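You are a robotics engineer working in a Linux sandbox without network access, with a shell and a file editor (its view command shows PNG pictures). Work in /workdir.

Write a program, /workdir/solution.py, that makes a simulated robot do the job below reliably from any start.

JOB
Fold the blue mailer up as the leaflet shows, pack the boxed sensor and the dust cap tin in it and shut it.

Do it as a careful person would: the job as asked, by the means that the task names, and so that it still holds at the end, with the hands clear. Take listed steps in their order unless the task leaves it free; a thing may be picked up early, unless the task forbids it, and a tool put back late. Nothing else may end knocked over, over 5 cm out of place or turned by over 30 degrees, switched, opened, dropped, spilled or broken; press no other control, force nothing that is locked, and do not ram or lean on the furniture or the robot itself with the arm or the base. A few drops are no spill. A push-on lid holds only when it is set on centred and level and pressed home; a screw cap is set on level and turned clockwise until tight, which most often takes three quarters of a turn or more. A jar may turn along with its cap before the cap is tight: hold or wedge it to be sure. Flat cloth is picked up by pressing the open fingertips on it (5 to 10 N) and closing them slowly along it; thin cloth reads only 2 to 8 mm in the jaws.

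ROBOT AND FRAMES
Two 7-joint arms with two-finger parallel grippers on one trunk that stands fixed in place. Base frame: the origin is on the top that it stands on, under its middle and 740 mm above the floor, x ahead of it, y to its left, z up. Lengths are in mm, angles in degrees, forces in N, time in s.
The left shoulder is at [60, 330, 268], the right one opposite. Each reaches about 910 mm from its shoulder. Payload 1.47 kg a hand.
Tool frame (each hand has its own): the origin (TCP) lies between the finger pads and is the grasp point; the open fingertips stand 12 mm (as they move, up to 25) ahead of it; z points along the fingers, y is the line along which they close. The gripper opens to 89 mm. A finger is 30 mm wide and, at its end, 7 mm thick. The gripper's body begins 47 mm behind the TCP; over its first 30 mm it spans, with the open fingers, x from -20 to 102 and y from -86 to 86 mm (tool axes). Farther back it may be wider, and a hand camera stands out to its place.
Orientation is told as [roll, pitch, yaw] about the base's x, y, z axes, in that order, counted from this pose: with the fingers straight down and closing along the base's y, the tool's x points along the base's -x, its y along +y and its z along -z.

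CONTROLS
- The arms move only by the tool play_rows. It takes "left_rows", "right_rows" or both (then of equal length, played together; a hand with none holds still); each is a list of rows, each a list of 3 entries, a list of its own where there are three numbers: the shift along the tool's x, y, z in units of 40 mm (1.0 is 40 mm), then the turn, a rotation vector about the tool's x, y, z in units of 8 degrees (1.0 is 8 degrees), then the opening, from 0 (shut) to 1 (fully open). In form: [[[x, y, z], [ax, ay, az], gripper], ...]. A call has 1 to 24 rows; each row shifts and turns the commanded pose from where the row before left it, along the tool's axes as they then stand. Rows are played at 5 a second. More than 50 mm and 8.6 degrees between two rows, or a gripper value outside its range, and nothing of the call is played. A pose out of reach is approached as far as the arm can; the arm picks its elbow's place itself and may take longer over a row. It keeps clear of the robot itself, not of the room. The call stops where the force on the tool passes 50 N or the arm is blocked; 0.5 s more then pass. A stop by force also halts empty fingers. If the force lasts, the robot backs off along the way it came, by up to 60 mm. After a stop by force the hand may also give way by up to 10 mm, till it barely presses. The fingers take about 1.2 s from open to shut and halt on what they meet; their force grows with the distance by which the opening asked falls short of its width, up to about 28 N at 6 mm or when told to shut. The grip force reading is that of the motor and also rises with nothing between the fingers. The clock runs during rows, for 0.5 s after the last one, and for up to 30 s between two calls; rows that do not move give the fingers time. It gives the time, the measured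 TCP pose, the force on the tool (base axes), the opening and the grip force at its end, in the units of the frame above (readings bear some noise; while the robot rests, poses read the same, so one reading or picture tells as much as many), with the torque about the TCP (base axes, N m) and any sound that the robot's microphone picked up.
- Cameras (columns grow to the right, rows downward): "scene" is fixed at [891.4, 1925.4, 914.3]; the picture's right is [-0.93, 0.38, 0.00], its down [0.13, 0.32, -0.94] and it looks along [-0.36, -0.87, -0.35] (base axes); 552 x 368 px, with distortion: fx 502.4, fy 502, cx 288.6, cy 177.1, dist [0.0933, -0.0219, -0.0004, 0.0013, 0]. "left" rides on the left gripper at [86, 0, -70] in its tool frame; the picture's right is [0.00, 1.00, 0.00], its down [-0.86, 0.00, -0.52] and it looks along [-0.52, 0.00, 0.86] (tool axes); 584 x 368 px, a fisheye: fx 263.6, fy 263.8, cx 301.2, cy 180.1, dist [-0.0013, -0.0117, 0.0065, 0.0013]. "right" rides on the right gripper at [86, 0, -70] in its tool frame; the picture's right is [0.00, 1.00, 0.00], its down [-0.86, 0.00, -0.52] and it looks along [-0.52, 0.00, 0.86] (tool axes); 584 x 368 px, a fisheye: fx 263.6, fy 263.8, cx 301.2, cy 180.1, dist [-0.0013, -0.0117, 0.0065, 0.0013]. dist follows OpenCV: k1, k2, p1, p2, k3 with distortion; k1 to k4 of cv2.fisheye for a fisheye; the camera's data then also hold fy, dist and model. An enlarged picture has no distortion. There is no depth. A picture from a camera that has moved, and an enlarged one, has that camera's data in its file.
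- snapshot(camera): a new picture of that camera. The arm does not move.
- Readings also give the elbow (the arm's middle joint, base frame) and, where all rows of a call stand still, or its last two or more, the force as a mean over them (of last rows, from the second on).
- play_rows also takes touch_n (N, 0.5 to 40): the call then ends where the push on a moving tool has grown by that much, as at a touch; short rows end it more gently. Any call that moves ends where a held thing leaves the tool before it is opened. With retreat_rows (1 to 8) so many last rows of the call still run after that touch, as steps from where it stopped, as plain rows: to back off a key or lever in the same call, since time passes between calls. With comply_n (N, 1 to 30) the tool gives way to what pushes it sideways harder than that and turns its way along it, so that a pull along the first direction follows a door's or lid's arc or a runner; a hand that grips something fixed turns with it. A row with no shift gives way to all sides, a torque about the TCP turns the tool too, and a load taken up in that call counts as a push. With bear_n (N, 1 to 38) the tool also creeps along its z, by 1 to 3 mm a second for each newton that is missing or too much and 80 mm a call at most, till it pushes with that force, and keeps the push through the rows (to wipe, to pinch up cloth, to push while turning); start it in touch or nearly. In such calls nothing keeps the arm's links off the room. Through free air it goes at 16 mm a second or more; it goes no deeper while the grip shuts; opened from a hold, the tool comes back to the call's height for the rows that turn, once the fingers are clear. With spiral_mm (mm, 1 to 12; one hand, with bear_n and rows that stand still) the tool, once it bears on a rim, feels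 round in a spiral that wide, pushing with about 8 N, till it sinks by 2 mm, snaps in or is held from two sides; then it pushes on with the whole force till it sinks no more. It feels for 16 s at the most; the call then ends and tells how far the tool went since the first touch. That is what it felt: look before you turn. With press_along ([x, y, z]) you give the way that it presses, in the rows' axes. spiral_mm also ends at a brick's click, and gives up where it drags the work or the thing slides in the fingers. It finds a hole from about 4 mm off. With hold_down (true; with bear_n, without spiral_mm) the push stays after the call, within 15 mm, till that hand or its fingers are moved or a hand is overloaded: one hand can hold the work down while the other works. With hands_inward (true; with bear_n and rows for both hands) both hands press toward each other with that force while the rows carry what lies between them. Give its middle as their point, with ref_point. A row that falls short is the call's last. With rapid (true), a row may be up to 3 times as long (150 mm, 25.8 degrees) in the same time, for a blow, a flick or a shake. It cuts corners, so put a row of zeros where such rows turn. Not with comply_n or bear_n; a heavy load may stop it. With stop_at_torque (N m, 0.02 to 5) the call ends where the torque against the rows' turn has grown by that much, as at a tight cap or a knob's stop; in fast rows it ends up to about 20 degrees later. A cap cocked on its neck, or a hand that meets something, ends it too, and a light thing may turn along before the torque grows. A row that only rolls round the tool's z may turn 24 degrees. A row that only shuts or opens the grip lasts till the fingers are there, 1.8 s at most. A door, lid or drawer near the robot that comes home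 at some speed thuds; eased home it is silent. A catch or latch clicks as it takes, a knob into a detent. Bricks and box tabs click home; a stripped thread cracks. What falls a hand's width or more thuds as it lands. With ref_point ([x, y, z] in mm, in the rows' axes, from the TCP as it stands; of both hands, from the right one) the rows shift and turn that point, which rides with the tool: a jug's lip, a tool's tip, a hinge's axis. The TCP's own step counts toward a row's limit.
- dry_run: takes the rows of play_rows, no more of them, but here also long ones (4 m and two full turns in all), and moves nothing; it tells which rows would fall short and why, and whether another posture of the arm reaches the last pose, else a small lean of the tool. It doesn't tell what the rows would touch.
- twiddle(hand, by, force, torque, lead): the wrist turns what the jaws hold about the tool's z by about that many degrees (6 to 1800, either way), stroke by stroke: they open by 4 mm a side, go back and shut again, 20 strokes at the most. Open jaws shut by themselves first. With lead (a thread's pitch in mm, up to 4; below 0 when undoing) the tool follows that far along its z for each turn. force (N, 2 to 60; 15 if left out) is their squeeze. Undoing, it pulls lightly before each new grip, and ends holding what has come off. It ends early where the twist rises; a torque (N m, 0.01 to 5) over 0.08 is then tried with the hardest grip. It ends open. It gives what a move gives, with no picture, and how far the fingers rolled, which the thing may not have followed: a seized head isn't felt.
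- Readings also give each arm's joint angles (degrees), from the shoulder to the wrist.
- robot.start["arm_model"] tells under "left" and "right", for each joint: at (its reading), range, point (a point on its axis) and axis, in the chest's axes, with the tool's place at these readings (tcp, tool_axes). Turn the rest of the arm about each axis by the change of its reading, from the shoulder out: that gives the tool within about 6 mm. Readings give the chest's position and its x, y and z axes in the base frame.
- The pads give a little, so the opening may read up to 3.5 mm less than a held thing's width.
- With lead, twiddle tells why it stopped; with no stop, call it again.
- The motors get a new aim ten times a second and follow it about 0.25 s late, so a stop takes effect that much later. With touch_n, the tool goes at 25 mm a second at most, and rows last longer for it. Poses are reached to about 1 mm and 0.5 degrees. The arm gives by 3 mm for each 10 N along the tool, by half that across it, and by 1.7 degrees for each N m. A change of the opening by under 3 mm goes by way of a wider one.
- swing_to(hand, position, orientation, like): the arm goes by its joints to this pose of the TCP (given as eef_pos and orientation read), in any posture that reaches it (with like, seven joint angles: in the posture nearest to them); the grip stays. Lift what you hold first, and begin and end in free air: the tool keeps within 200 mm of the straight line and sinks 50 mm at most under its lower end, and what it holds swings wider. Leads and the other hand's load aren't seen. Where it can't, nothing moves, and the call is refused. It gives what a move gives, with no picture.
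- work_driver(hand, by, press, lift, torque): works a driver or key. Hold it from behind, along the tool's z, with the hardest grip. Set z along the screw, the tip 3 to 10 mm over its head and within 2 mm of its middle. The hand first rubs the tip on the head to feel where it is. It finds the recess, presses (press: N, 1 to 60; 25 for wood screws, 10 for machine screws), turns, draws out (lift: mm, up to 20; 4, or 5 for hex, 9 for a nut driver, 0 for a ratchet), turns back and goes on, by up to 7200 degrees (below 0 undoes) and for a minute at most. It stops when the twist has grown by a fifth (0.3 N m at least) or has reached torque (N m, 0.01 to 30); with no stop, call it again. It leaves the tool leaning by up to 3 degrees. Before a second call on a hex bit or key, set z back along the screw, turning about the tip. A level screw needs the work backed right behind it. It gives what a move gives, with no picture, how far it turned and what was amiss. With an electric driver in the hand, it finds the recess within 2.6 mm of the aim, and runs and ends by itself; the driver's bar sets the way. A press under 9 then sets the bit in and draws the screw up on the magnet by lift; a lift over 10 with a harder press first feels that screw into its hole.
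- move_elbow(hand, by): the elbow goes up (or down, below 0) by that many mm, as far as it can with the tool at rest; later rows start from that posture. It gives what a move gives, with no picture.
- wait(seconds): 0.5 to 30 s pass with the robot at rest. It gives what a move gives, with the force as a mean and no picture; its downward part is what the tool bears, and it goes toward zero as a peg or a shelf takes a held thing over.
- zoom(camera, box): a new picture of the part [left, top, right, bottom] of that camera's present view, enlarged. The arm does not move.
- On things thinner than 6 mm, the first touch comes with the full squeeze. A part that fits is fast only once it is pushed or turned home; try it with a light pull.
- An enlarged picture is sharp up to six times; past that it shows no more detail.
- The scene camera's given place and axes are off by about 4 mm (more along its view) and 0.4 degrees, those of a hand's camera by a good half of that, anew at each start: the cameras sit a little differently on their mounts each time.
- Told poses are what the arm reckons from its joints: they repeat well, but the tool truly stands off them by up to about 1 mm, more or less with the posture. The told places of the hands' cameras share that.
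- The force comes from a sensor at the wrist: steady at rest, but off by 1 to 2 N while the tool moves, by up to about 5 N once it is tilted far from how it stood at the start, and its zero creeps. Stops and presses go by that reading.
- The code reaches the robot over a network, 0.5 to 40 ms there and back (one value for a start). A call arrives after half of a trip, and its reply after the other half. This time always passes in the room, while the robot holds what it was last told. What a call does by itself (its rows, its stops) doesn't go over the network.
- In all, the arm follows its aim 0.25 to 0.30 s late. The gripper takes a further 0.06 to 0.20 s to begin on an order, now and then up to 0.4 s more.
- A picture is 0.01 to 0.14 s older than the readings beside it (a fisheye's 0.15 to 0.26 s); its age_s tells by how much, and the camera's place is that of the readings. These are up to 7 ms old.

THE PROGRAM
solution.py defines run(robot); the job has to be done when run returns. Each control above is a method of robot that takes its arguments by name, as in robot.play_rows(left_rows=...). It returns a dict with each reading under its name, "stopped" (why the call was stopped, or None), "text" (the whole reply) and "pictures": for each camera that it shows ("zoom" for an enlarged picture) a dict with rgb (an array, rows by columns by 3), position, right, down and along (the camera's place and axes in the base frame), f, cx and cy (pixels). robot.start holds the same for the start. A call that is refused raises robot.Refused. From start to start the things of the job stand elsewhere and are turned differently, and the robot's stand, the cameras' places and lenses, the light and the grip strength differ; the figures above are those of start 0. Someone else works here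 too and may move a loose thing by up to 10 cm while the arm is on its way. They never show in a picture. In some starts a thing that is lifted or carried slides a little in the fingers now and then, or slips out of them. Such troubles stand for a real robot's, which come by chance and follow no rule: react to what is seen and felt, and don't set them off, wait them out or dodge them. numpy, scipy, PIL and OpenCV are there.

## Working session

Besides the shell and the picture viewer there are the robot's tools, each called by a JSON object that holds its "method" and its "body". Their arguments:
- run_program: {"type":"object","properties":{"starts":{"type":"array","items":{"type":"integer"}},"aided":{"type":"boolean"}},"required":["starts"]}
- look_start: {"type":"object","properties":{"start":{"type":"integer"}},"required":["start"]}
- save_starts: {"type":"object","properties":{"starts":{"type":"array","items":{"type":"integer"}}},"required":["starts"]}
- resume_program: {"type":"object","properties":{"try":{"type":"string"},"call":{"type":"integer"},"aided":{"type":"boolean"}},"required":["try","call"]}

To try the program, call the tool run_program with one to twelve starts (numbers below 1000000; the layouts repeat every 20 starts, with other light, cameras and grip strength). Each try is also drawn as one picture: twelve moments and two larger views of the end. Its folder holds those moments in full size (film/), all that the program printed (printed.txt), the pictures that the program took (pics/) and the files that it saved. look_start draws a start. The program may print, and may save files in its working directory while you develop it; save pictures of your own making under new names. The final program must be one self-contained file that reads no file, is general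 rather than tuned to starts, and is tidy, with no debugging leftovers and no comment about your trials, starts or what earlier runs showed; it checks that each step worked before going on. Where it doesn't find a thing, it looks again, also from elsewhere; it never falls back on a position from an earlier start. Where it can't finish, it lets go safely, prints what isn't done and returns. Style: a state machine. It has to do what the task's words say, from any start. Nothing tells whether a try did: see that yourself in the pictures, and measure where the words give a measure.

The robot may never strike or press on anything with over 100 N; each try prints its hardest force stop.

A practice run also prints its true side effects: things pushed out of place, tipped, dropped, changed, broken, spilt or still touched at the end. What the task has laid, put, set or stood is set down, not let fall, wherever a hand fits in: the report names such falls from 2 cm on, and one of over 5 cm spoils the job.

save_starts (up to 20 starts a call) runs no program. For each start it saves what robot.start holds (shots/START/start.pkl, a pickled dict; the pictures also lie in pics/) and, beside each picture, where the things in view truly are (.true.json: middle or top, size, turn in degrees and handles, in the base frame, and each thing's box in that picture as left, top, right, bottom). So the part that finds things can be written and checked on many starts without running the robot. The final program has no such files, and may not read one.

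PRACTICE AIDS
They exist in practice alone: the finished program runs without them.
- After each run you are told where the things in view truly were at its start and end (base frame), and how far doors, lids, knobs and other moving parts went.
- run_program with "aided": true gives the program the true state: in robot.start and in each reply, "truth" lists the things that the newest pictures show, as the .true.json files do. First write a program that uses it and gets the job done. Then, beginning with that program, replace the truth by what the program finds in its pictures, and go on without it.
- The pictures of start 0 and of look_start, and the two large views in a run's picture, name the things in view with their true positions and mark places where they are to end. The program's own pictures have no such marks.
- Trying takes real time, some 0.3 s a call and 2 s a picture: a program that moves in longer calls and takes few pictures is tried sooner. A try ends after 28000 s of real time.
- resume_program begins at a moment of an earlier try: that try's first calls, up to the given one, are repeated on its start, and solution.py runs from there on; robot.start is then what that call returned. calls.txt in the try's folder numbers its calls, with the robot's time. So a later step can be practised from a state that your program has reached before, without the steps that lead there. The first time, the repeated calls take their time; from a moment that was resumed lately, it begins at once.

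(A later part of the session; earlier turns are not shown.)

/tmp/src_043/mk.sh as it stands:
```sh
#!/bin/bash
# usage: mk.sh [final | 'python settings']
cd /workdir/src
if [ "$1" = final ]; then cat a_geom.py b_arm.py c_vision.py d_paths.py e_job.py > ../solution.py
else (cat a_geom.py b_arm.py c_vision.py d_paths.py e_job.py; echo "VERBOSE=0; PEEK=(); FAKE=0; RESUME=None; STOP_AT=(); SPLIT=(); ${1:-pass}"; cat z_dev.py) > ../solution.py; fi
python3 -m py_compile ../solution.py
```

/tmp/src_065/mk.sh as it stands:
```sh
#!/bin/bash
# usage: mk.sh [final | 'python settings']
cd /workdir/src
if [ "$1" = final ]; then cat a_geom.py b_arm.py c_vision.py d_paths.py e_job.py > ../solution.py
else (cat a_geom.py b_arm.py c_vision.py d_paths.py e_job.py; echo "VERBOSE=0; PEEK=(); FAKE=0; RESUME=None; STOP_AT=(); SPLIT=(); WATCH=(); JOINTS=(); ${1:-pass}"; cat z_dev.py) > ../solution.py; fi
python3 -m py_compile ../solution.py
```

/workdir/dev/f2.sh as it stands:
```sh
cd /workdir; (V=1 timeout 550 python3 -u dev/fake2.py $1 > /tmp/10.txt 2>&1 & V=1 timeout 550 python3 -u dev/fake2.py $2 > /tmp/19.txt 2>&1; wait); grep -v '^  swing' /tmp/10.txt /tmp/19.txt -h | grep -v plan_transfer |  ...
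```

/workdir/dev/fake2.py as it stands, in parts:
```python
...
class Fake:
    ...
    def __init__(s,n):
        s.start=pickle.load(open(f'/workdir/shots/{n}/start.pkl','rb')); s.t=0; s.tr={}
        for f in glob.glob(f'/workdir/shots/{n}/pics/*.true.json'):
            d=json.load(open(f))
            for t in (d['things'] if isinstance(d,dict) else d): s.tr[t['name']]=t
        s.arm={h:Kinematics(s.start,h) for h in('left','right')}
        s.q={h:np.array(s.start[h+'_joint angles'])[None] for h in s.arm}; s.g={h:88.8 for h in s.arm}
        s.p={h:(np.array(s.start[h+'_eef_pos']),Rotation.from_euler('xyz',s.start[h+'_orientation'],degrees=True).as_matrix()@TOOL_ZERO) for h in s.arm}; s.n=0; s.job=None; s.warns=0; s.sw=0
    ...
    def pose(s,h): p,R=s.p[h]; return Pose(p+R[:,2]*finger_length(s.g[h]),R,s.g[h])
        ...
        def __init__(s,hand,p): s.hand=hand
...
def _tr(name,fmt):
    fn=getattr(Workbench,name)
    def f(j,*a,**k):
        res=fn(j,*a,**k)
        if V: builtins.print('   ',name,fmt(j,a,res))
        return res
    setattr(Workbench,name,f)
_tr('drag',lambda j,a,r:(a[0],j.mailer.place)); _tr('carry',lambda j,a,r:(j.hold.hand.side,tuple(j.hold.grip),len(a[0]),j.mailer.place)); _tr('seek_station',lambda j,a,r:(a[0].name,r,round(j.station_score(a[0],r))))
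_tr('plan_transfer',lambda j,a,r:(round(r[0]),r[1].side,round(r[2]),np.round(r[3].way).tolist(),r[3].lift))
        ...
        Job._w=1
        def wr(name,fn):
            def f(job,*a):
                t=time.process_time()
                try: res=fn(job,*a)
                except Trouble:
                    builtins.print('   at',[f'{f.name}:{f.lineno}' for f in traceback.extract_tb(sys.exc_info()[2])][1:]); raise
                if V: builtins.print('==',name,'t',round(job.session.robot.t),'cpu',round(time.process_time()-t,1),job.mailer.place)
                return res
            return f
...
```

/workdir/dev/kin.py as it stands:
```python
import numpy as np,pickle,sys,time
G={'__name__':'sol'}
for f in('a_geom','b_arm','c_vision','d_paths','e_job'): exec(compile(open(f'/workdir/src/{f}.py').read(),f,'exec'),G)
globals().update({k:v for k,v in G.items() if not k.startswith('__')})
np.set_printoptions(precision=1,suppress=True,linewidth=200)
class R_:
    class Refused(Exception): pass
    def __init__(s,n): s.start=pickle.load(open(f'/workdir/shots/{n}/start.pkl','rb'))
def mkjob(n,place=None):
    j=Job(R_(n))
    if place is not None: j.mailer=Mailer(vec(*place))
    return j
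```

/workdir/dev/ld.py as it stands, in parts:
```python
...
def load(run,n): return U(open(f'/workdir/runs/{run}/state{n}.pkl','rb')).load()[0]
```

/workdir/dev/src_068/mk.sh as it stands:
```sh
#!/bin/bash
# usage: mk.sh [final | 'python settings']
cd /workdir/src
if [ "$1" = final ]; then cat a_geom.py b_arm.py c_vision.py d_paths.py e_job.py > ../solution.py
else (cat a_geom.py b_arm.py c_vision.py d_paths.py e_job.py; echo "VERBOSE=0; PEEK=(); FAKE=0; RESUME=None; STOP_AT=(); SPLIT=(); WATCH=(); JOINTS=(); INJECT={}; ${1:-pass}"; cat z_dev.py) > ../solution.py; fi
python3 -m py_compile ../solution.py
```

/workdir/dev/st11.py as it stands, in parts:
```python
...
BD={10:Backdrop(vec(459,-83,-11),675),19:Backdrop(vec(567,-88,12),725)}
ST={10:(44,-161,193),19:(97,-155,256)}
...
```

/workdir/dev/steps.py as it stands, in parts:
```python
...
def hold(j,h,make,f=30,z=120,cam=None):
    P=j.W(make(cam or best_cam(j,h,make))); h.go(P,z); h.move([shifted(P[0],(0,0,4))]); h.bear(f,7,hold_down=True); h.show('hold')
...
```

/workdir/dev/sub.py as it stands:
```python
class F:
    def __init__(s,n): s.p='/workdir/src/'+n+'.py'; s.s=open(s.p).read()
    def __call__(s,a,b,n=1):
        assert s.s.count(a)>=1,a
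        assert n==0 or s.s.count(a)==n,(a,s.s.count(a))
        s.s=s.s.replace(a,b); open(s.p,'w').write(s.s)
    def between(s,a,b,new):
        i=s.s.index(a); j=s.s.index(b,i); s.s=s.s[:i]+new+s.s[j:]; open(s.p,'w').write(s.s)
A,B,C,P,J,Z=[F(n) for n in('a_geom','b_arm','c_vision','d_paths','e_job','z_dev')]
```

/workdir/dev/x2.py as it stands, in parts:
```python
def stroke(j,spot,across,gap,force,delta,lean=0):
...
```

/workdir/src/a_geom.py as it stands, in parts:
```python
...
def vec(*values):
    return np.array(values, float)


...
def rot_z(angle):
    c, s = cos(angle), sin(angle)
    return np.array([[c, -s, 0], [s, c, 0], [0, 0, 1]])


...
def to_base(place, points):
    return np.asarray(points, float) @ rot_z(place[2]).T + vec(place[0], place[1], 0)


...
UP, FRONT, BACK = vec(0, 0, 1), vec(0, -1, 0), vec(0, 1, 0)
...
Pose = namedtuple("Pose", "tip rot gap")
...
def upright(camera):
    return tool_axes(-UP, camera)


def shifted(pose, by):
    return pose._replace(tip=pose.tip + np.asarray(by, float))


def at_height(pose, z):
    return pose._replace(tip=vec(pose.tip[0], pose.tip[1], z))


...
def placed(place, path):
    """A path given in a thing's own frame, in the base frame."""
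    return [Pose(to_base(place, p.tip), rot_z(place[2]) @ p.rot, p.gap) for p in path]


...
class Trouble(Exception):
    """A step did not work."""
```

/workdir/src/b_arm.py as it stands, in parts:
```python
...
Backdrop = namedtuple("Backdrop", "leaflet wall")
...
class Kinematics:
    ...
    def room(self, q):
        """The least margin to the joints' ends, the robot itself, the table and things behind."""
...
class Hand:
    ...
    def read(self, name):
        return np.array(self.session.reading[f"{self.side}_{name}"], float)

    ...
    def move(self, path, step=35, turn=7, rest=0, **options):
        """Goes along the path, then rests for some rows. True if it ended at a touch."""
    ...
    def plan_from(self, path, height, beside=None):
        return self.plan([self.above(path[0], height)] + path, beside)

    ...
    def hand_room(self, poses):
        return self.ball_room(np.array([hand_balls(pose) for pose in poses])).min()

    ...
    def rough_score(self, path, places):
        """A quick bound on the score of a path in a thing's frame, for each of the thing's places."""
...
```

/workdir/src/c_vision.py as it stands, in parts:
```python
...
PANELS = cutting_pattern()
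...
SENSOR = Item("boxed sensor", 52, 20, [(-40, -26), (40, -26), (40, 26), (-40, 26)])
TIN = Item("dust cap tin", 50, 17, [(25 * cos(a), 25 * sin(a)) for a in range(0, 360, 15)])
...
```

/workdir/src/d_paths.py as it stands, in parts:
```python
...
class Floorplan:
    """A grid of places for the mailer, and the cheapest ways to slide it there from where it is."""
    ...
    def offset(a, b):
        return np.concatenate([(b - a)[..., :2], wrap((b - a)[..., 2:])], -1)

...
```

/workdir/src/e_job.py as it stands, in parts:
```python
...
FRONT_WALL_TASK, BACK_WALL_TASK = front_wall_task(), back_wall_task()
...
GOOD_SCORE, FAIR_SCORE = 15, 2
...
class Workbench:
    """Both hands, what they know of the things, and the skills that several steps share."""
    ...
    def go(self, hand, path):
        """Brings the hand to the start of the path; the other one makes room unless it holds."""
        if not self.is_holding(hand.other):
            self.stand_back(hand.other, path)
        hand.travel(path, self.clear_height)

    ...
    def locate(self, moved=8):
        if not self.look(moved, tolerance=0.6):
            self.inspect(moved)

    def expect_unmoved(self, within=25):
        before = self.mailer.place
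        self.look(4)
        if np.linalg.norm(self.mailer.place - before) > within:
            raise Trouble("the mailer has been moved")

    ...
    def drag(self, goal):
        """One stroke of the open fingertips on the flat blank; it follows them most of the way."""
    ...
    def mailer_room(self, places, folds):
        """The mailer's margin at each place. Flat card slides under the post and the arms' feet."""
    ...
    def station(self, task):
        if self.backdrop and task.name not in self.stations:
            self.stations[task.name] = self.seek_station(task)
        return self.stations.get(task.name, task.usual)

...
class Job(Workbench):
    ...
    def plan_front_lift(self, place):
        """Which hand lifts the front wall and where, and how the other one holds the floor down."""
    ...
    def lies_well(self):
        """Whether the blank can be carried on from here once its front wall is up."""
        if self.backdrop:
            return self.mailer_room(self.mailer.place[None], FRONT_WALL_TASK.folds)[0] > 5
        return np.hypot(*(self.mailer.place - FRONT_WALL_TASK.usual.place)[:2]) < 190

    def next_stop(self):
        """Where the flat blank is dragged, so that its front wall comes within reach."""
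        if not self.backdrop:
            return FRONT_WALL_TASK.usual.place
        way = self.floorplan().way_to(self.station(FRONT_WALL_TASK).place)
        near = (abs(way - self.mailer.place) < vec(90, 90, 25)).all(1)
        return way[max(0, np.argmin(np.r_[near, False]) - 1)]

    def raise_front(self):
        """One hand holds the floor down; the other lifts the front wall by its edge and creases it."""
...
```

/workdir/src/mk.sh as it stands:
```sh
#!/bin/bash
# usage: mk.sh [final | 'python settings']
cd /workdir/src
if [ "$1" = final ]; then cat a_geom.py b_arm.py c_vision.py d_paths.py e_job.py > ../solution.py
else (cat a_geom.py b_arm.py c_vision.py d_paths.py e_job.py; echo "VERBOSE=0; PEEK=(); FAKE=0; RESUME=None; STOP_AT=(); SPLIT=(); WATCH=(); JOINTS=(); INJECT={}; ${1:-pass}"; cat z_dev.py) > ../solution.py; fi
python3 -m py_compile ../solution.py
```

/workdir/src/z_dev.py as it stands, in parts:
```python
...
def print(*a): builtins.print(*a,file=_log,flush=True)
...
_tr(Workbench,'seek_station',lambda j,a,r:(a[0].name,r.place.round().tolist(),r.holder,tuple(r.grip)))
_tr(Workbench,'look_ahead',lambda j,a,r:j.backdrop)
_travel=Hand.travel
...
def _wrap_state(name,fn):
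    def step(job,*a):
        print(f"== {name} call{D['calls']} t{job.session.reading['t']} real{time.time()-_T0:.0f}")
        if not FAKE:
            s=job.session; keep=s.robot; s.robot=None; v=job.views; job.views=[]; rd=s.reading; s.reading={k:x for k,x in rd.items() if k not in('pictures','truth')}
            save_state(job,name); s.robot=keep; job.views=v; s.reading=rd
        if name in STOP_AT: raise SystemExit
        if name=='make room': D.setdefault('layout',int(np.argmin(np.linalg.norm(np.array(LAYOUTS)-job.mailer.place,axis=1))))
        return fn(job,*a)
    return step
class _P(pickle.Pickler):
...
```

{"method": "resume_program", "body": {"try": "071_start19", "call": 77, "aided": true}}

```text
start 19: the program ran to its end; ended at 191 s after 50 calls; force stops 0; side effects: mailer lid is still touched; mailer flap is still touched; picture: runs/072_start19/film.png
truly, at the start (base frame, mm): blue mailer middle [97.0, -155.0, 2.0], turned -104.0 degrees; boxed sensor middle [315.0, 148.0, 10.0], turned 85.0 degrees; blue mailer inside top [101.0, -156.0, 3.0], turned -104.0 degrees; dust cap tin middle [279.0, -5.0, 9.0], turned -85.0 degrees; leaflet middle [567.0, -88.0, 133.0], turned -78.0 degrees; blue mailer left lid wing middle [283.0, -100.0, 2.0], turned to 0.0 degrees (shut 90.0, open 0.0); blue mailer tuck flap middle [334.0, -216.0, 2.0], turned to -0.0 degrees (shut 90.0, open 0.0); blue mailer left back ear middle [204.0, -70.0, 2.0], turned to 0.0 degrees (shut 90.0, open 0.0); blue mailer right lid wing middle [234.0, -292.0, 2.0], turned to 0.0 degrees (shut 90.0, open 0.0); blue mailer left inner wall middle [143.0, 25.0, 2.0], turned to 0.0 degrees (shut 90.0, open 0.0); blue mailer left wall top middle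 [135.0, -7.0, 2.0], turned to 0.0 degrees (shut 90.0, open 0.0); blue mailer lid middle [258.0, -196.0, 2.0], turned to -0.0 degrees (shut 90.0, open 0.0); blue mailer left outer wall middle [126.0, -40.0, 2.0], turned to -0.0 degrees (shut 90.0, open 0.0); blue mailer right back ear middle [150.0, -280.0, 2.0], turned to 0.0 degrees (shut 90.0, open 0.0); blue mailer back wall middle [178.0, -176.0, 2.0], turned to -0.0 degrees (shut 90.0, open 0.0)
truly, at the end (base frame, mm): blue mailer middle [94.0, -110.0, 2.0], turned -82.0 degrees; boxed sensor middle [348.0, -316.0, 10.0], turned 0.0 degrees; blue mailer inside top [98.0, -109.0, 3.0], turned -82.0 degrees; blue mailer lid middle [259.0, -86.0, 2.0], turned to -0.0 degrees (shut 90.0, open 0.0); blue mailer tuck flap middle [336.0, -74.0, 2.0], turned to 0.1 degrees (shut 90.0, open 0.0); blue mailer back wall middle [177.0, -98.0, 2.0], turned to -0.0 degrees (shut 90.0, open 0.0); blue mailer left lid wing middle [245.0, 13.0, 2.0], turned to 0.1 degrees (shut 90.0, open 0.0); blue mailer right lid wing middle [273.0, -184.0, 2.0], turned to 0.2 degrees (shut 90.0, open 0.0); blue mailer left back ear middle [160.0, 9.0, 2.0], turned to 0.1 degrees (shut 90.0, open 0.0); blue mailer right back ear middle [191.0, -205.0, 2.0], turned to 0.0 degrees (shut 90.0, open 0.0); blue mailer left outer wall middle [77.0, 8.0, 2.0], turned to -0.0 degrees (shut 90.0, open 0.0); blue mailer right outer wall middle [111.0, -227.0, 2.0], turned to -0.0 degrees (shut 90.0, open 0.0); blue mailer left wall top middle [72.0, 42.0, 2.0], turned to 0.0 degrees (shut 90.0, open 0.0); blue mailer right wall top middle [116.0, -261.0, 2.0], turned to 0.0 degrees (shut 90.0, open 0.0); blue mailer left inner wall middle [67.0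, 74.0, 2.0], turned to 0.0 degrees (shut 90.0, open 0.0); blue mailer right inner wall middle [121.0, -294.0, 2.0], turned to 0.0 degrees (shut 90.0, open 0.0)
truly, parts that move: blue mailer left lid wing turns from 90 (shut) to 0 (open) degrees: 0 at the start, -0.1 to 0.1 on the way, 0.1 at the end; blue mailer tuck flap turns from 90 (shut) to 0 (open) degrees: -0 at the start, -0 to 0.1 on the way, 0.1 at the end; blue mailer left back ear turns from 90 (shut) to 0 (open) degrees: 0 at the start, 0 to 0.1 on the way, 0.1 at the end; blue mailer right lid wing turns from 90 (shut) to 0 (open) degrees: 0 at the start, 0 to 0.2 on the way, 0.2 at the end; blue mailer left inner wall turns from 90 (shut) to 0 (open) degrees: 0 at the start, 0 to 0 on the way, 0 at the end; blue mailer left wall top turns from 90 (shut) to 0 (open) degrees: 0 at the start, 0 to 0 on the way, 0 at the end; blue mailer lid turns from 90 (shut) to 0 (open) degrees: -0 at the start, -0 to 0.1 on the way, -0 at the end; blue mailer left outer wall turns from 90 (shut) to 0 (open) degrees: -0 at the start, -0 to -0 on the way, -0 at the end
```

```bash
cd /workdir; cut -c1-330 runs/072_start19/log.txt
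```

```text
  L1 t118 [  97. -157.  256.] err[ 1.7  0.8 -0.4] ag0.97 o31161 d0.4 
no reach (-185, 0)
  L2 t142 [  97. -145.  263.] err[0.4 0.9 0.4] ag0.97 o37103 d0.4 
STROKE right 25 (-112, 170) 76 8 (0, 30, 25) -> [-0.5 12.3  7.8] spot moved [-11.2  37.8] of [-46.  105.1] t 18 [[0.6, -1.9, 4.0], [0.3, -1.6, 4.1], [0.1, -2.6, 3.9], [0.6, -1.5, 2.9], [-0.1, -2.2, 3.7]]
  L3 t170 [  95. -109.  278.] err[-0.8  1.1  0.1] ag0.97 o63207 d0.3 
STROKE left 25 (0, 170) 88 8 (0, 30, 25) -> [-1.9 35.5 14.7] spot moved [-2.4 79. ] of [ -7.5 103.2] t 18 [[-0.2, -1.8, 4.9], [0.3, -3.0, 5.6], [0.8, -2.6, 4.6], [0.8, -2.8, 5.5], [0.4, -3.0, 5.6]]
Traceback (most recent call last):
  File "solution.py", line 2401, in run
    try: work(job,state)
         ~~~~^^^^^^^^^^^
  File "solution.py", line 2423, in work
    for a in EXP: stroke(j,*a)
                  ~~~~~~^^^^^^
  File "solution.py", line 2415, in stroke
    hand.bear(force); z=hand.pose.tip[2]; F=[]
    ~~~~~~~~~^^^^^^^
  File "solution.py", line 2359, in f
    r=fn(h,*a,**k)
  File "solution.py", line 371, in bear
    raise Trouble(f"the {self.side} hand finds nothing to bear on")
<run_path>.Trouble: the right hand finds nothing to bear on

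end t 190.6 real 379
```

```bash
cd /workdir && cat > /tmp/t.py <<'EOF'
exec(open('/workdir/dev/st11.py').read().split("if __name__")[0])
n=int(sys.argv[1])
j=mkjob(n,ST[n]); j.items={SENSOR.name:vec(*{10:(250,-355),19:(346,-318)}[n],0),TIN.name:vec(*{10:(326,-396),19:(289,-372)}[n],0)}
for h in j.hands: h.backdrop=BD[n]
T=FRONT_WALL_TASK
PL=Floorplan.PLACES; room=j.mailer_room(PL,T.folds); PL=PL[room>5]; room=room[room>5]
b=np.minimum(room,np.max([j.rough_score(T,getattr(j,s),g,PL) for s,g in T.holds],0))
d=np.linalg.norm(Floorplan.offset(j.mailer.place,PL)*vec(1,1,3),axis=1)
t0=time.time(); k=0
print(np.unique(PL[b>10,2],return_counts=True))
for i in np.argsort(d):
    if b[i]<10: continue
    r=j.plan_front_lift(PL[i]); k+=1
    if r[0]>4: print(PL[i],'d',round(d[i]),'room',round(room[i]),'b',round(b[i]),'plan',round(r[0]),r[1].side,k)
    if time.time()-t0>22: break
if n==10:
    A=[];Cn=[]
    for p in PANELS.values():
        o=np.array(p.outline,'f'); A.append(cv2.contourArea(o)); Cn.append(o)
    A=np.array(A); C=sum(a*o.mean(0) for a,o in zip(A,Cn))/A.sum(); print(C,sum(a*np.linalg.norm(o-C,axis=1).mean() for a,o in zip(A,Cn))/A.sum(),np.sqrt(sum(a*((o-C)**2).sum(1).mean() for a,o in zip(A,Cn))/A.sum()))
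EOF
(python3 /tmp/t.py 10 > /tmp/10.txt & python3 /tmp/t.py 19 > /tmp/19.txt; wait); head -30 /tmp/10.txt; tail -1 /tmp/10.txt; head -24 /tmp/19.txt; grep REACH runs/071_start10/log.txt | cut -c1-20,150-420 | head -5
```

```text
(array([  0.,  15.,  30.,  45.,  60.,  75.,  90., 105., 120., 135., 150., 285., 300., 330., 345.]), array([34, 44, 49, 11,  8,  7,  5, 14,  9,  3,  3,  1,  1,  3, 15]))
[120.   0. 150.] d 220 room 32 b 10 plan 18 left 2
[140.   0. 150.] d 228 room 13 b 13 plan 5 left 3
[ 60. -80. 120.] d 234 room 11 b 11 plan 15 right 4
[ 80. -80. 120.] d 236 room 28 b 15 plan 15 right 5
[ 60. -60. 120.] d 242 room 21 b 10 plan 14 left 6
[140.  20. 150.] d 242 room 17 b 13 plan 5 right 7
[ 80. -60. 120.] d 244 room 39 b 10 plan 10 left 8
[  60. -140.  105.] d 265 room 23 b 12 plan 21 left 11
[  80. -140.  105.] d 267 room 21 b 12 plan 9 left 12
[  60. -120.  105.] d 268 room 26 b 22 plan 18 left 13
[  80. -120.  105.] d 270 room 29 b 17 plan 12 left 15
[  40. -100.  105.] d 271 room 12 b 12 plan 15 left 16
[  60. -100.  105.] d 271 room 31 b 25 plan 10 left 17
[  20. -120.  285.] d 280 room 11 b 11 plan 19 right 19
[160.  60. 135.] d 304 room 19 b 13 plan 9 left 20
[  40. -120.   90.] d 312 room 13 b 13 plan 16 left 21
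[140.  80. 135.] d 312 room 34 b 10 plan 7 left 22
[100.  80. 120.] d 330 room 33 b 12 plan 5 right 25
[160. 120. 105.] d 403 room 65 b 10 plan 17 left 26
[120. 140. 105.] d 408 room 20 b 11 plan 16 right 27
[180. 120. 105.] d 409 room 66 b 12 plan 18 left 28
[140. 140. 105.] d 412 room 38 b 11 plan 11 left 29
[200. 120. 105.] d 416 room 48 b 11 plan 20 left 30
[160. 140. 105.] d 417 room 56 b 14 plan 16 left 31
[ 40. 120.  90.] d 418 room 13 b 13 plan 16 right 32
[ 60. 120.  90.] d 418 room 23 b 15 plan 19 right 33
[ 80. 120.  90.] d 419 room 36 b 18 plan 14 right 34
[100. 120.  90.] d 421 room 51 b 11 plan 7 left 35
[180. 140. 105.] d 423 room 70 b 10 plan 17 left 36
[-0.  51.7] 146.17736734743855 152.71126029349668
(array([  0.,  15.,  30.,  45.,  60.,  75.,  90., 105., 120., 135., 150., 165., 285., 300., 315., 330., 345.]), array([ 70,  88, 100,  65,  40,  23,  31,  21,  17,  23,  41,  12,   1,   6,  10,  29,  43]))
[  20. -120.  285.] d 121 room 11 b 11 plan 19 right 1
[ 180. -100.  165.] d 291 room 11 b 11 plan 5 left 3
[180. -60. 165.] d 301 room 15 b 15 plan 6 right 4
[200. -80. 165.] d 301 room 25 b 25 plan 14 left 5
[200. -60. 165.] d 307 room 33 b 23 plan 14 left 6
[180. -40. 165.] d 308 room 25 b 13 plan 15 right 7
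[200. -40. 165.] d 314 room 37 b 21 plan 15 left 8
[220. -60. 165.] d 314 room 16 b 16 plan 23 left 9
[220. -40. 165.] d 321 room 19 b 19 plan 24 left 10
[200. -20. 165.] d 322 room 34 b 15 plan 15 left 11
[220. -20. 165.] d 328 room 15 b 15 plan 23 left 12
[ 160. -100.  150.] d 329 room 17 b 17 plan 11 right 13
[200.   0. 165.] d 330 room 30 b 11 plan 16 left 14
[160. -80. 150.] d 333 room 24 b 17 plan 13 right 15
[ 180. -100.  150.] d 333 room 19 b 19 plan 9 right 16
[180. -80. 150.] d 337 room 39 b 21 plan 19 right 17
[220.   0. 165.] d 337 room 11 b 11 plan 23 left 18
[160. -60. 150.] d 338 room 34 b 15 plan 6 right 19
[ 200. -100.  150.] d 339 room 21 b 21 plan 8 right 20
[180. -60. 150.] d 342 room 51 b 23 plan 19 right 22
[200. -80. 150.] d 343 room 40 b 25 plan 17 right 23
[160. -40. 150.] d 344 room 47 b 20 plan 6 left 24
[ 220. -100.  150.] d 345 room 19 b 19 plan 16 right 25
    REACH 268.6 raisbot's body; short by 12.0 mm and 0.0 degrees)"] [array([ 84.,  20.,  31., 106., -27.,  65., -54.])] [array([ -88., -167.,  153.])]
    REACH 404.9 rais by 24.0 mm and 0.0 degrees)"] [array([ 91.,  23.,  14., 126., -10.,  31., -94.])] [array([ -71., -138.,   23.])]
    REACH 409.2 raisbot's body; short by 41.0 mm and 0.0 degrees)"] [array([ 91.,  23.,  14., 126., -10.,  31., -94.])] [array([ -71., -136.,   23.])]
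    REACH 410.2 raisbot's body; short by 47.0 mm and 0.0 degrees)"] [array([ 91.,  23.,  14., 126., -10.,  31., -94.])] [array([ -71., -136.,   23.])]
    REACH 429.6 rais by 18.0 mm and 0.0 degrees)"] [array([ 93.,  22.,  12., 126.,  -9.,  32., -94.])] [array([ -71., -133.,   24.])]
```

```bash
cd /workdir && python3 - <<'EOF'
exec(open('/workdir/dev/sub.py').read())
P('''def way_between(start, goal, turn):''','''# Where a fingertip can push the flat blank by its edge, and which way it pushes there.
EDGES = [(vec(side * x, y, 0), vec(side * in_x, in_y, 0)) for side in (1, -1) for x, y, in_x, in_y in
         ((190, 49, 0, -1), (190, -49, 0, 1), (72, 236, -1, 0), (134, -78, -1, 0), (128, 176, -1, 0),
          (215, 0, -1, 0), (55, -114, 0, 1), (30, 271, 0, -1))]
BLANK_MIDDLE, BLANK_RADIUS = vec(0, 52, 0), 150   # where its weight rests, and how widely


def pushed(start, edge, inward):
    """The places that the blank takes while it is pushed at the edge."""
    turn = np.degrees(np.cross(edge - BLANK_MIDDLE, inward)[2]) * 10 / BLANK_RADIUS ** 2
    places = [start]
    for _ in range(16):
        middle, yaw = to_base(places[-1], BLANK_MIDDLE + inward * 10), places[-1][2] + turn
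        places.append(np.r_[(middle - rot_z(yaw) @ BLANK_MIDDLE)[:2], yaw])
    return np.array(places)


def push_path(places, edge, inward, azimuth):
    """Shut fingers come down on the table beside the edge and follow it through the places."""
    rot = upright(rot_z(azimuth)[:, 0])
    touch = Pose(edge - inward * (7 + 8 * abs(inward @ rot[:, 0])) + UP * 0.2, rot, 0)
    beside = shifted(touch, -inward * 12)
    path = placed(places[0], [at_height(beside, 50), at_height(beside, 8), beside])
    return path + [placed(place, [touch])[0] for place in places] + placed(places[-1], [at_height(beside, 8)])


def way_between(start, goal, turn):''')
P('''        lengths = np.linalg.norm(self.offset(self.PLACES[tails], self.PLACES[heads]), axis=1)
        toll = 1 + (np.maximum(35 - room, 0) / 8) ** 2
        near = lengths < 40
''','''        steps = self.offset(self.PLACES[tails], self.PLACES[heads])
        lengths, near = np.linalg.norm(steps * vec(1, 1, turn_cost), axis=1), abs(steps).max(1) < 30
        toll = 1 + (np.maximum(35 - room, 0) / 8) ** 2
''')
P('def __init__(self, start, room):','def __init__(self, start, room, turn_cost=1):')
P('''    def way_to(self, goal):''','''    def cost_at(self, place):
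        """The cost of the way to a place that need not lie on the grid."""
        distances = np.linalg.norm(self.offset(place, self.PLACES), axis=1)
        nearest = np.argpartition(distances, 8)[:8]
        return np.mean(self.cost[nearest] + 2 * distances[nearest])

    def way_to(self, goal):''')
J('''            best = max(best, (hand.plan_from(path, self.clear_height).score, hand, path), key=first)
            if best[0] > GOOD_SCORE:
                break
        _, hand, path = best
        if hand is None:
            raise Trouble("the blank is out of reach")
        self.go(hand, path)
''','''            if min(pose.tip[0] for pose in path) > POST_FRONT:
                best = max(best, (hand.plan_from(path, self.clear_height).score, hand, path), key=first)
            if best[0] > GOOD_SCORE:
                break
        _, hand, path = best
        if hand is None:
            return False
        self.go(hand, path)
''')
J('''        self.mailer.shape[:3] = start + 0.75 * (end - start) * done / len(stroke)
        self.locate(30)
''','''        self.mailer.shape[:3] = start + 0.75 * (end - start) * done / len(stroke)
        self.locate(30)
        return True

    def shove(self, places, edge, inward):
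        """Pushes the flat blank through the places by its edge. False if no hand can."""
        for hand, azimuth in product(self.hands, range(0, 360, 90)):
            path = push_path(places, edge, inward, azimuth)
            if (min(pose.tip[0] for pose in path) > POST_FRONT and hand.hand_room(path) > 8
                    and hand.plan_from(path, self.clear_height).score > 8):
                break
        else:
            return False
        self.go(hand, path)
        self.expect_unmoved(8)
        hand.move(path[1:2], rest=2)
        hand.move(path[2:], step=10, turn=2.5)
        hand.move([at_height(hand.pose, 200)])
        self.mailer.shape[:3] = places[-1]
        self.locate(30)
        return True

    def slide_toward(self, goal):
        """One stroke that brings the flat blank nearer. A push at its edge turns it better than a drag."""
        start = self.mailer.place
        if not self.backdrop:
            return self.drag(goal)
        plan = Floorplan(goal, self.mailer_room(Floorplan.PLACES, [{}]) + 15, 3)
        strokes = [(np.linspace(start, start + length * rot_z(azimuth)[:, 0], 5), None)
                   for length, azimuth in product((30, 60, 100), range(0, 360, 30))]
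        strokes += [(pushed(start, *edge)[:count], edge) for edge in EDGES for count in (4, 7, 10, 13, 17)]
        least = min(15, self.mailer_room(start[None], [{}])[0])
        for places, edge in sorted(strokes, key=lambda stroke: plan.cost_at(stroke[0][-1])):
            if self.mailer_room(places, [{}]).min() >= least:
                if self.shove(places, *edge) if edge else self.drag(places[-1]):
                    return True
        return False
''')
J.between('''    def lies_well(self):''','''    def raise_front(self):''','''    def lies_well(self):
        """Whether the blank can be carried on from here once its front wall is up."""
        place = self.mailer.place
        if self.backdrop:
            return place[0] > 2 * POST_FRONT and self.mailer_room(place[None], FRONT_WALL_TASK.folds)[0] > 5
        return np.hypot(*(place - FRONT_WALL_TASK.usual.place)[:2]) < 190

    def slide_blank(self):
        if not self.slide_toward(self.station(FRONT_WALL_TASK).place):
            raise Trouble("the blank is out of reach")

''')
J('self.drag(self.next_stop())','self.slide_blank()',2)
J('''LANE = 210 ''','''POST_FRONT = 60           # the x behind which the post is in the arms' way
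LANE = 210 ''')
EOF
python3 - <<'EOF'
s=open('/workdir/dev/fake2.py').read()
s=s.replace("_tr('drag',lambda j,a,r:(a[0],j.mailer.place));","_tr('slide_toward',lambda j,a,r:(j.mailer.place,round(j.session.robot.t)));_tr('shove',lambda j,a,r:(a[1],a[2],len(a[0])) if r else 'no');")
s=s.replace("        def wr(name,fn):\n            def f(job,*a):\n","        def wr(name,fn):\n            def f(job,*a):\n                if name==os.environ.get('STOP'): raise Trouble('stop')\n")
open('/workdir/dev/fake2.py','w').write(s)
EOF
STOP='set the front wall' TRIES=1 bash dev/f2.sh 10 19 | grep -v 'shove no'
```

```text
#### start 10
== find the things t 54 cpu 1.0 [  44. -161. -167.]
== make room t 143 cpu 20.3 [  44. -161. -167.]
    seek_station ('front wall', Station(place=([280., 280.,   0.]), holder='left', grip=Grip(x=0, camera=1)), 24)
    slide_toward (([  44. ,  -63.5, -167. ]), 210)
    slide_toward (([  92.8,   20.9, -167. ]), 273)
    shove (([-190.,   49.,    0.]), ([ 0., -1.,  0.]), 7)
    slide_toward (([  44.4,   62.7, -138. ]), 284)
    slide_toward (([  93.2,  147.1, -138. ]), 342)
    slide_toward (([  93.2,  244.6, -138. ]), 402)
    shove (([ 72., 236.,   0.]), ([-1.,  0.,  0.]), 17)
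    slide_toward (([114.7, 327.5, -63. ]), 422)
    shove (([190., -49.,   0.]), ([0., 1., 0.]), 10)
    slide_toward (([204.4, 365.7, -19.5]), 445)
    slide_toward (([288.8, 316.9, -19.5]), 509)
== raise the front wall t 559 cpu 37.6 [288.8 316.9 -19.5]
Could not set the front wall: stop.
Not done: set the front wall, raise the back wall, fold the left ears, lock the left wall, fold the right ears, lock the right wall, pack the sensor, pack the tin, fold the right wing, fold the tuck f
t 561 calls 465 swings 13 warns 0 cpu 59
#### start 19
== find the things t 51 cpu 0.7 [  97. -155. -104.]
== make room t 93 cpu 0.9 [  97. -155. -104.]
    seek_station ('front wall', Station(place=([240., 100.,  30.]), holder='left', grip=Grip(x=0, camera=1)), 23)
    shove (([ 72., 236.,   0.]), ([-1.,  0.,  0.]), 17)
    slide_toward (([ 68.5, -74.2, -29. ]), 120)
    slide_toward (([153. , -25.4, -29. ]), 181)
    shove (([190., -49.,   0.]), ([0., 1., 0.]), 7)
    slide_toward (([195.5,  24.8,  -0. ]), 194)
    slide_toward (([195.5, 122.3,  -0. ]), 255)
    shove (([128., 176.,   0.]), ([-1.,  0.,  0.]), 4)
    slide_toward (([174.1, 121.4,   9.5]), 264)
    shove (([190., -49.,   0.]), ([0., 1., 0.]), 4)
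    slide_toward (([179.3, 154.2,  24. ]), 280)
    slide_toward (([230. , 124.9,  24. ]), 326)
== raise the front wall t 377 cpu 27.3 [230.  124.9  24. ]
Could not set the front wall: stop.
Not done: set the front wall, raise the back wall, fold the left ears, lock the left wall, fold the right ears, lock the right wall, pack the sensor, pack the tin, fold the right wing, fold the tuck f
t 380 calls 317 swings 5 warns 0 cpu 29
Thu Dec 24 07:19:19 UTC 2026
```

```bash
cd /workdir && python3 - <<'EOF'
exec(open('/workdir/dev/sub.py').read())
Z('''        return fn(job,*a)
''','''        if name=='fold the left ears' and D.get('layout') in FAKEBD:
            job.left.backdrop=job.right.backdrop={10:Backdrop(vec(459,-83,-11),675),19:Backdrop(vec(567,-88,12),725)}[FAKEBD[D['layout']]]
        if job.session.reading['t']>TMAX.get(name,1500): raise SystemExit
        return fn(job,*a)
''')
Z('''_tr(Workbench,'look_ahead',''','''_tr(Workbench,'carry',lambda j,a,r:(j.hold.hand.side,tuple(j.hold.grip),r))
_sh=Workbench.shove
def shove(j,places,edge,inward):
    if j.session.reading['t']>600: raise SystemExit
    r=_sh(j,places,edge,inward)
    if r: print('    shove',edge[:2],len(places),'meant',places[-1]-places[0],'got',j.mailer.place-places[0])
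    return r
Workbench.shove=shove
_tr(Workbench,'look_ahead',''')
s=open('/workdir/src/mk.sh').read().replace('INJECT={};','INJECT={}; FAKEBD={}; TMAX={};'); open('/workdir/src/mk.sh','w').write(s)
EOF
(timeout 550 python3 -u dev/fake2.py 2 12 > /tmp/10.txt 2>&1 & timeout 550 python3 -u dev/fake2.py 14 7 > /tmp/19.txt 2>&1; wait); cat /tmp/10.txt /tmp/19.txt | cut -c1-150; python3 -c "
import pickle; s=pickle.load(open('shots/10/start.pkl','rb')); print(s['arm_model']['left']['range'])"; src/mk.sh 'TRIES=3; FAKEBD={0:19,6:10}; TMAX={"raise the front wall":520}'
```

```text
#### start 2
b_arm:360: UserWarning: Gimbal lock detected. Setting third angle to zero since it is not possible to uniquely determine all angles.
The mailer is folded, packed and shut.
t 717 calls 493 swings 18 warns 0 cpu 6
#### start 12
The mailer is folded, packed and shut.
t 717 calls 494 swings 19 warns 0 cpu 6
#### start 14
b_arm:360: UserWarning: Gimbal lock detected. Setting third angle to zero since it is not possible to uniquely determine all angles.
The mailer is folded, packed and shut.
t 728 calls 495 swings 21 warns 0 cpu 11
#### start 7
  WARN call 113 t 146 right {'ik': -1} ['pinch', 'go', 'stand_back', 'travel']
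The mailer is folded, packed and shut.
t 653 calls 433 swings 15 warns 1 cpu 6
[[-175.0, 175.0], [-116.0, 118.0], [-175.0, 175.0], [-3.0, 181.0], [-175.0, 175.0], [-95.0, 178.0], [-175.0, 175.0]]
```

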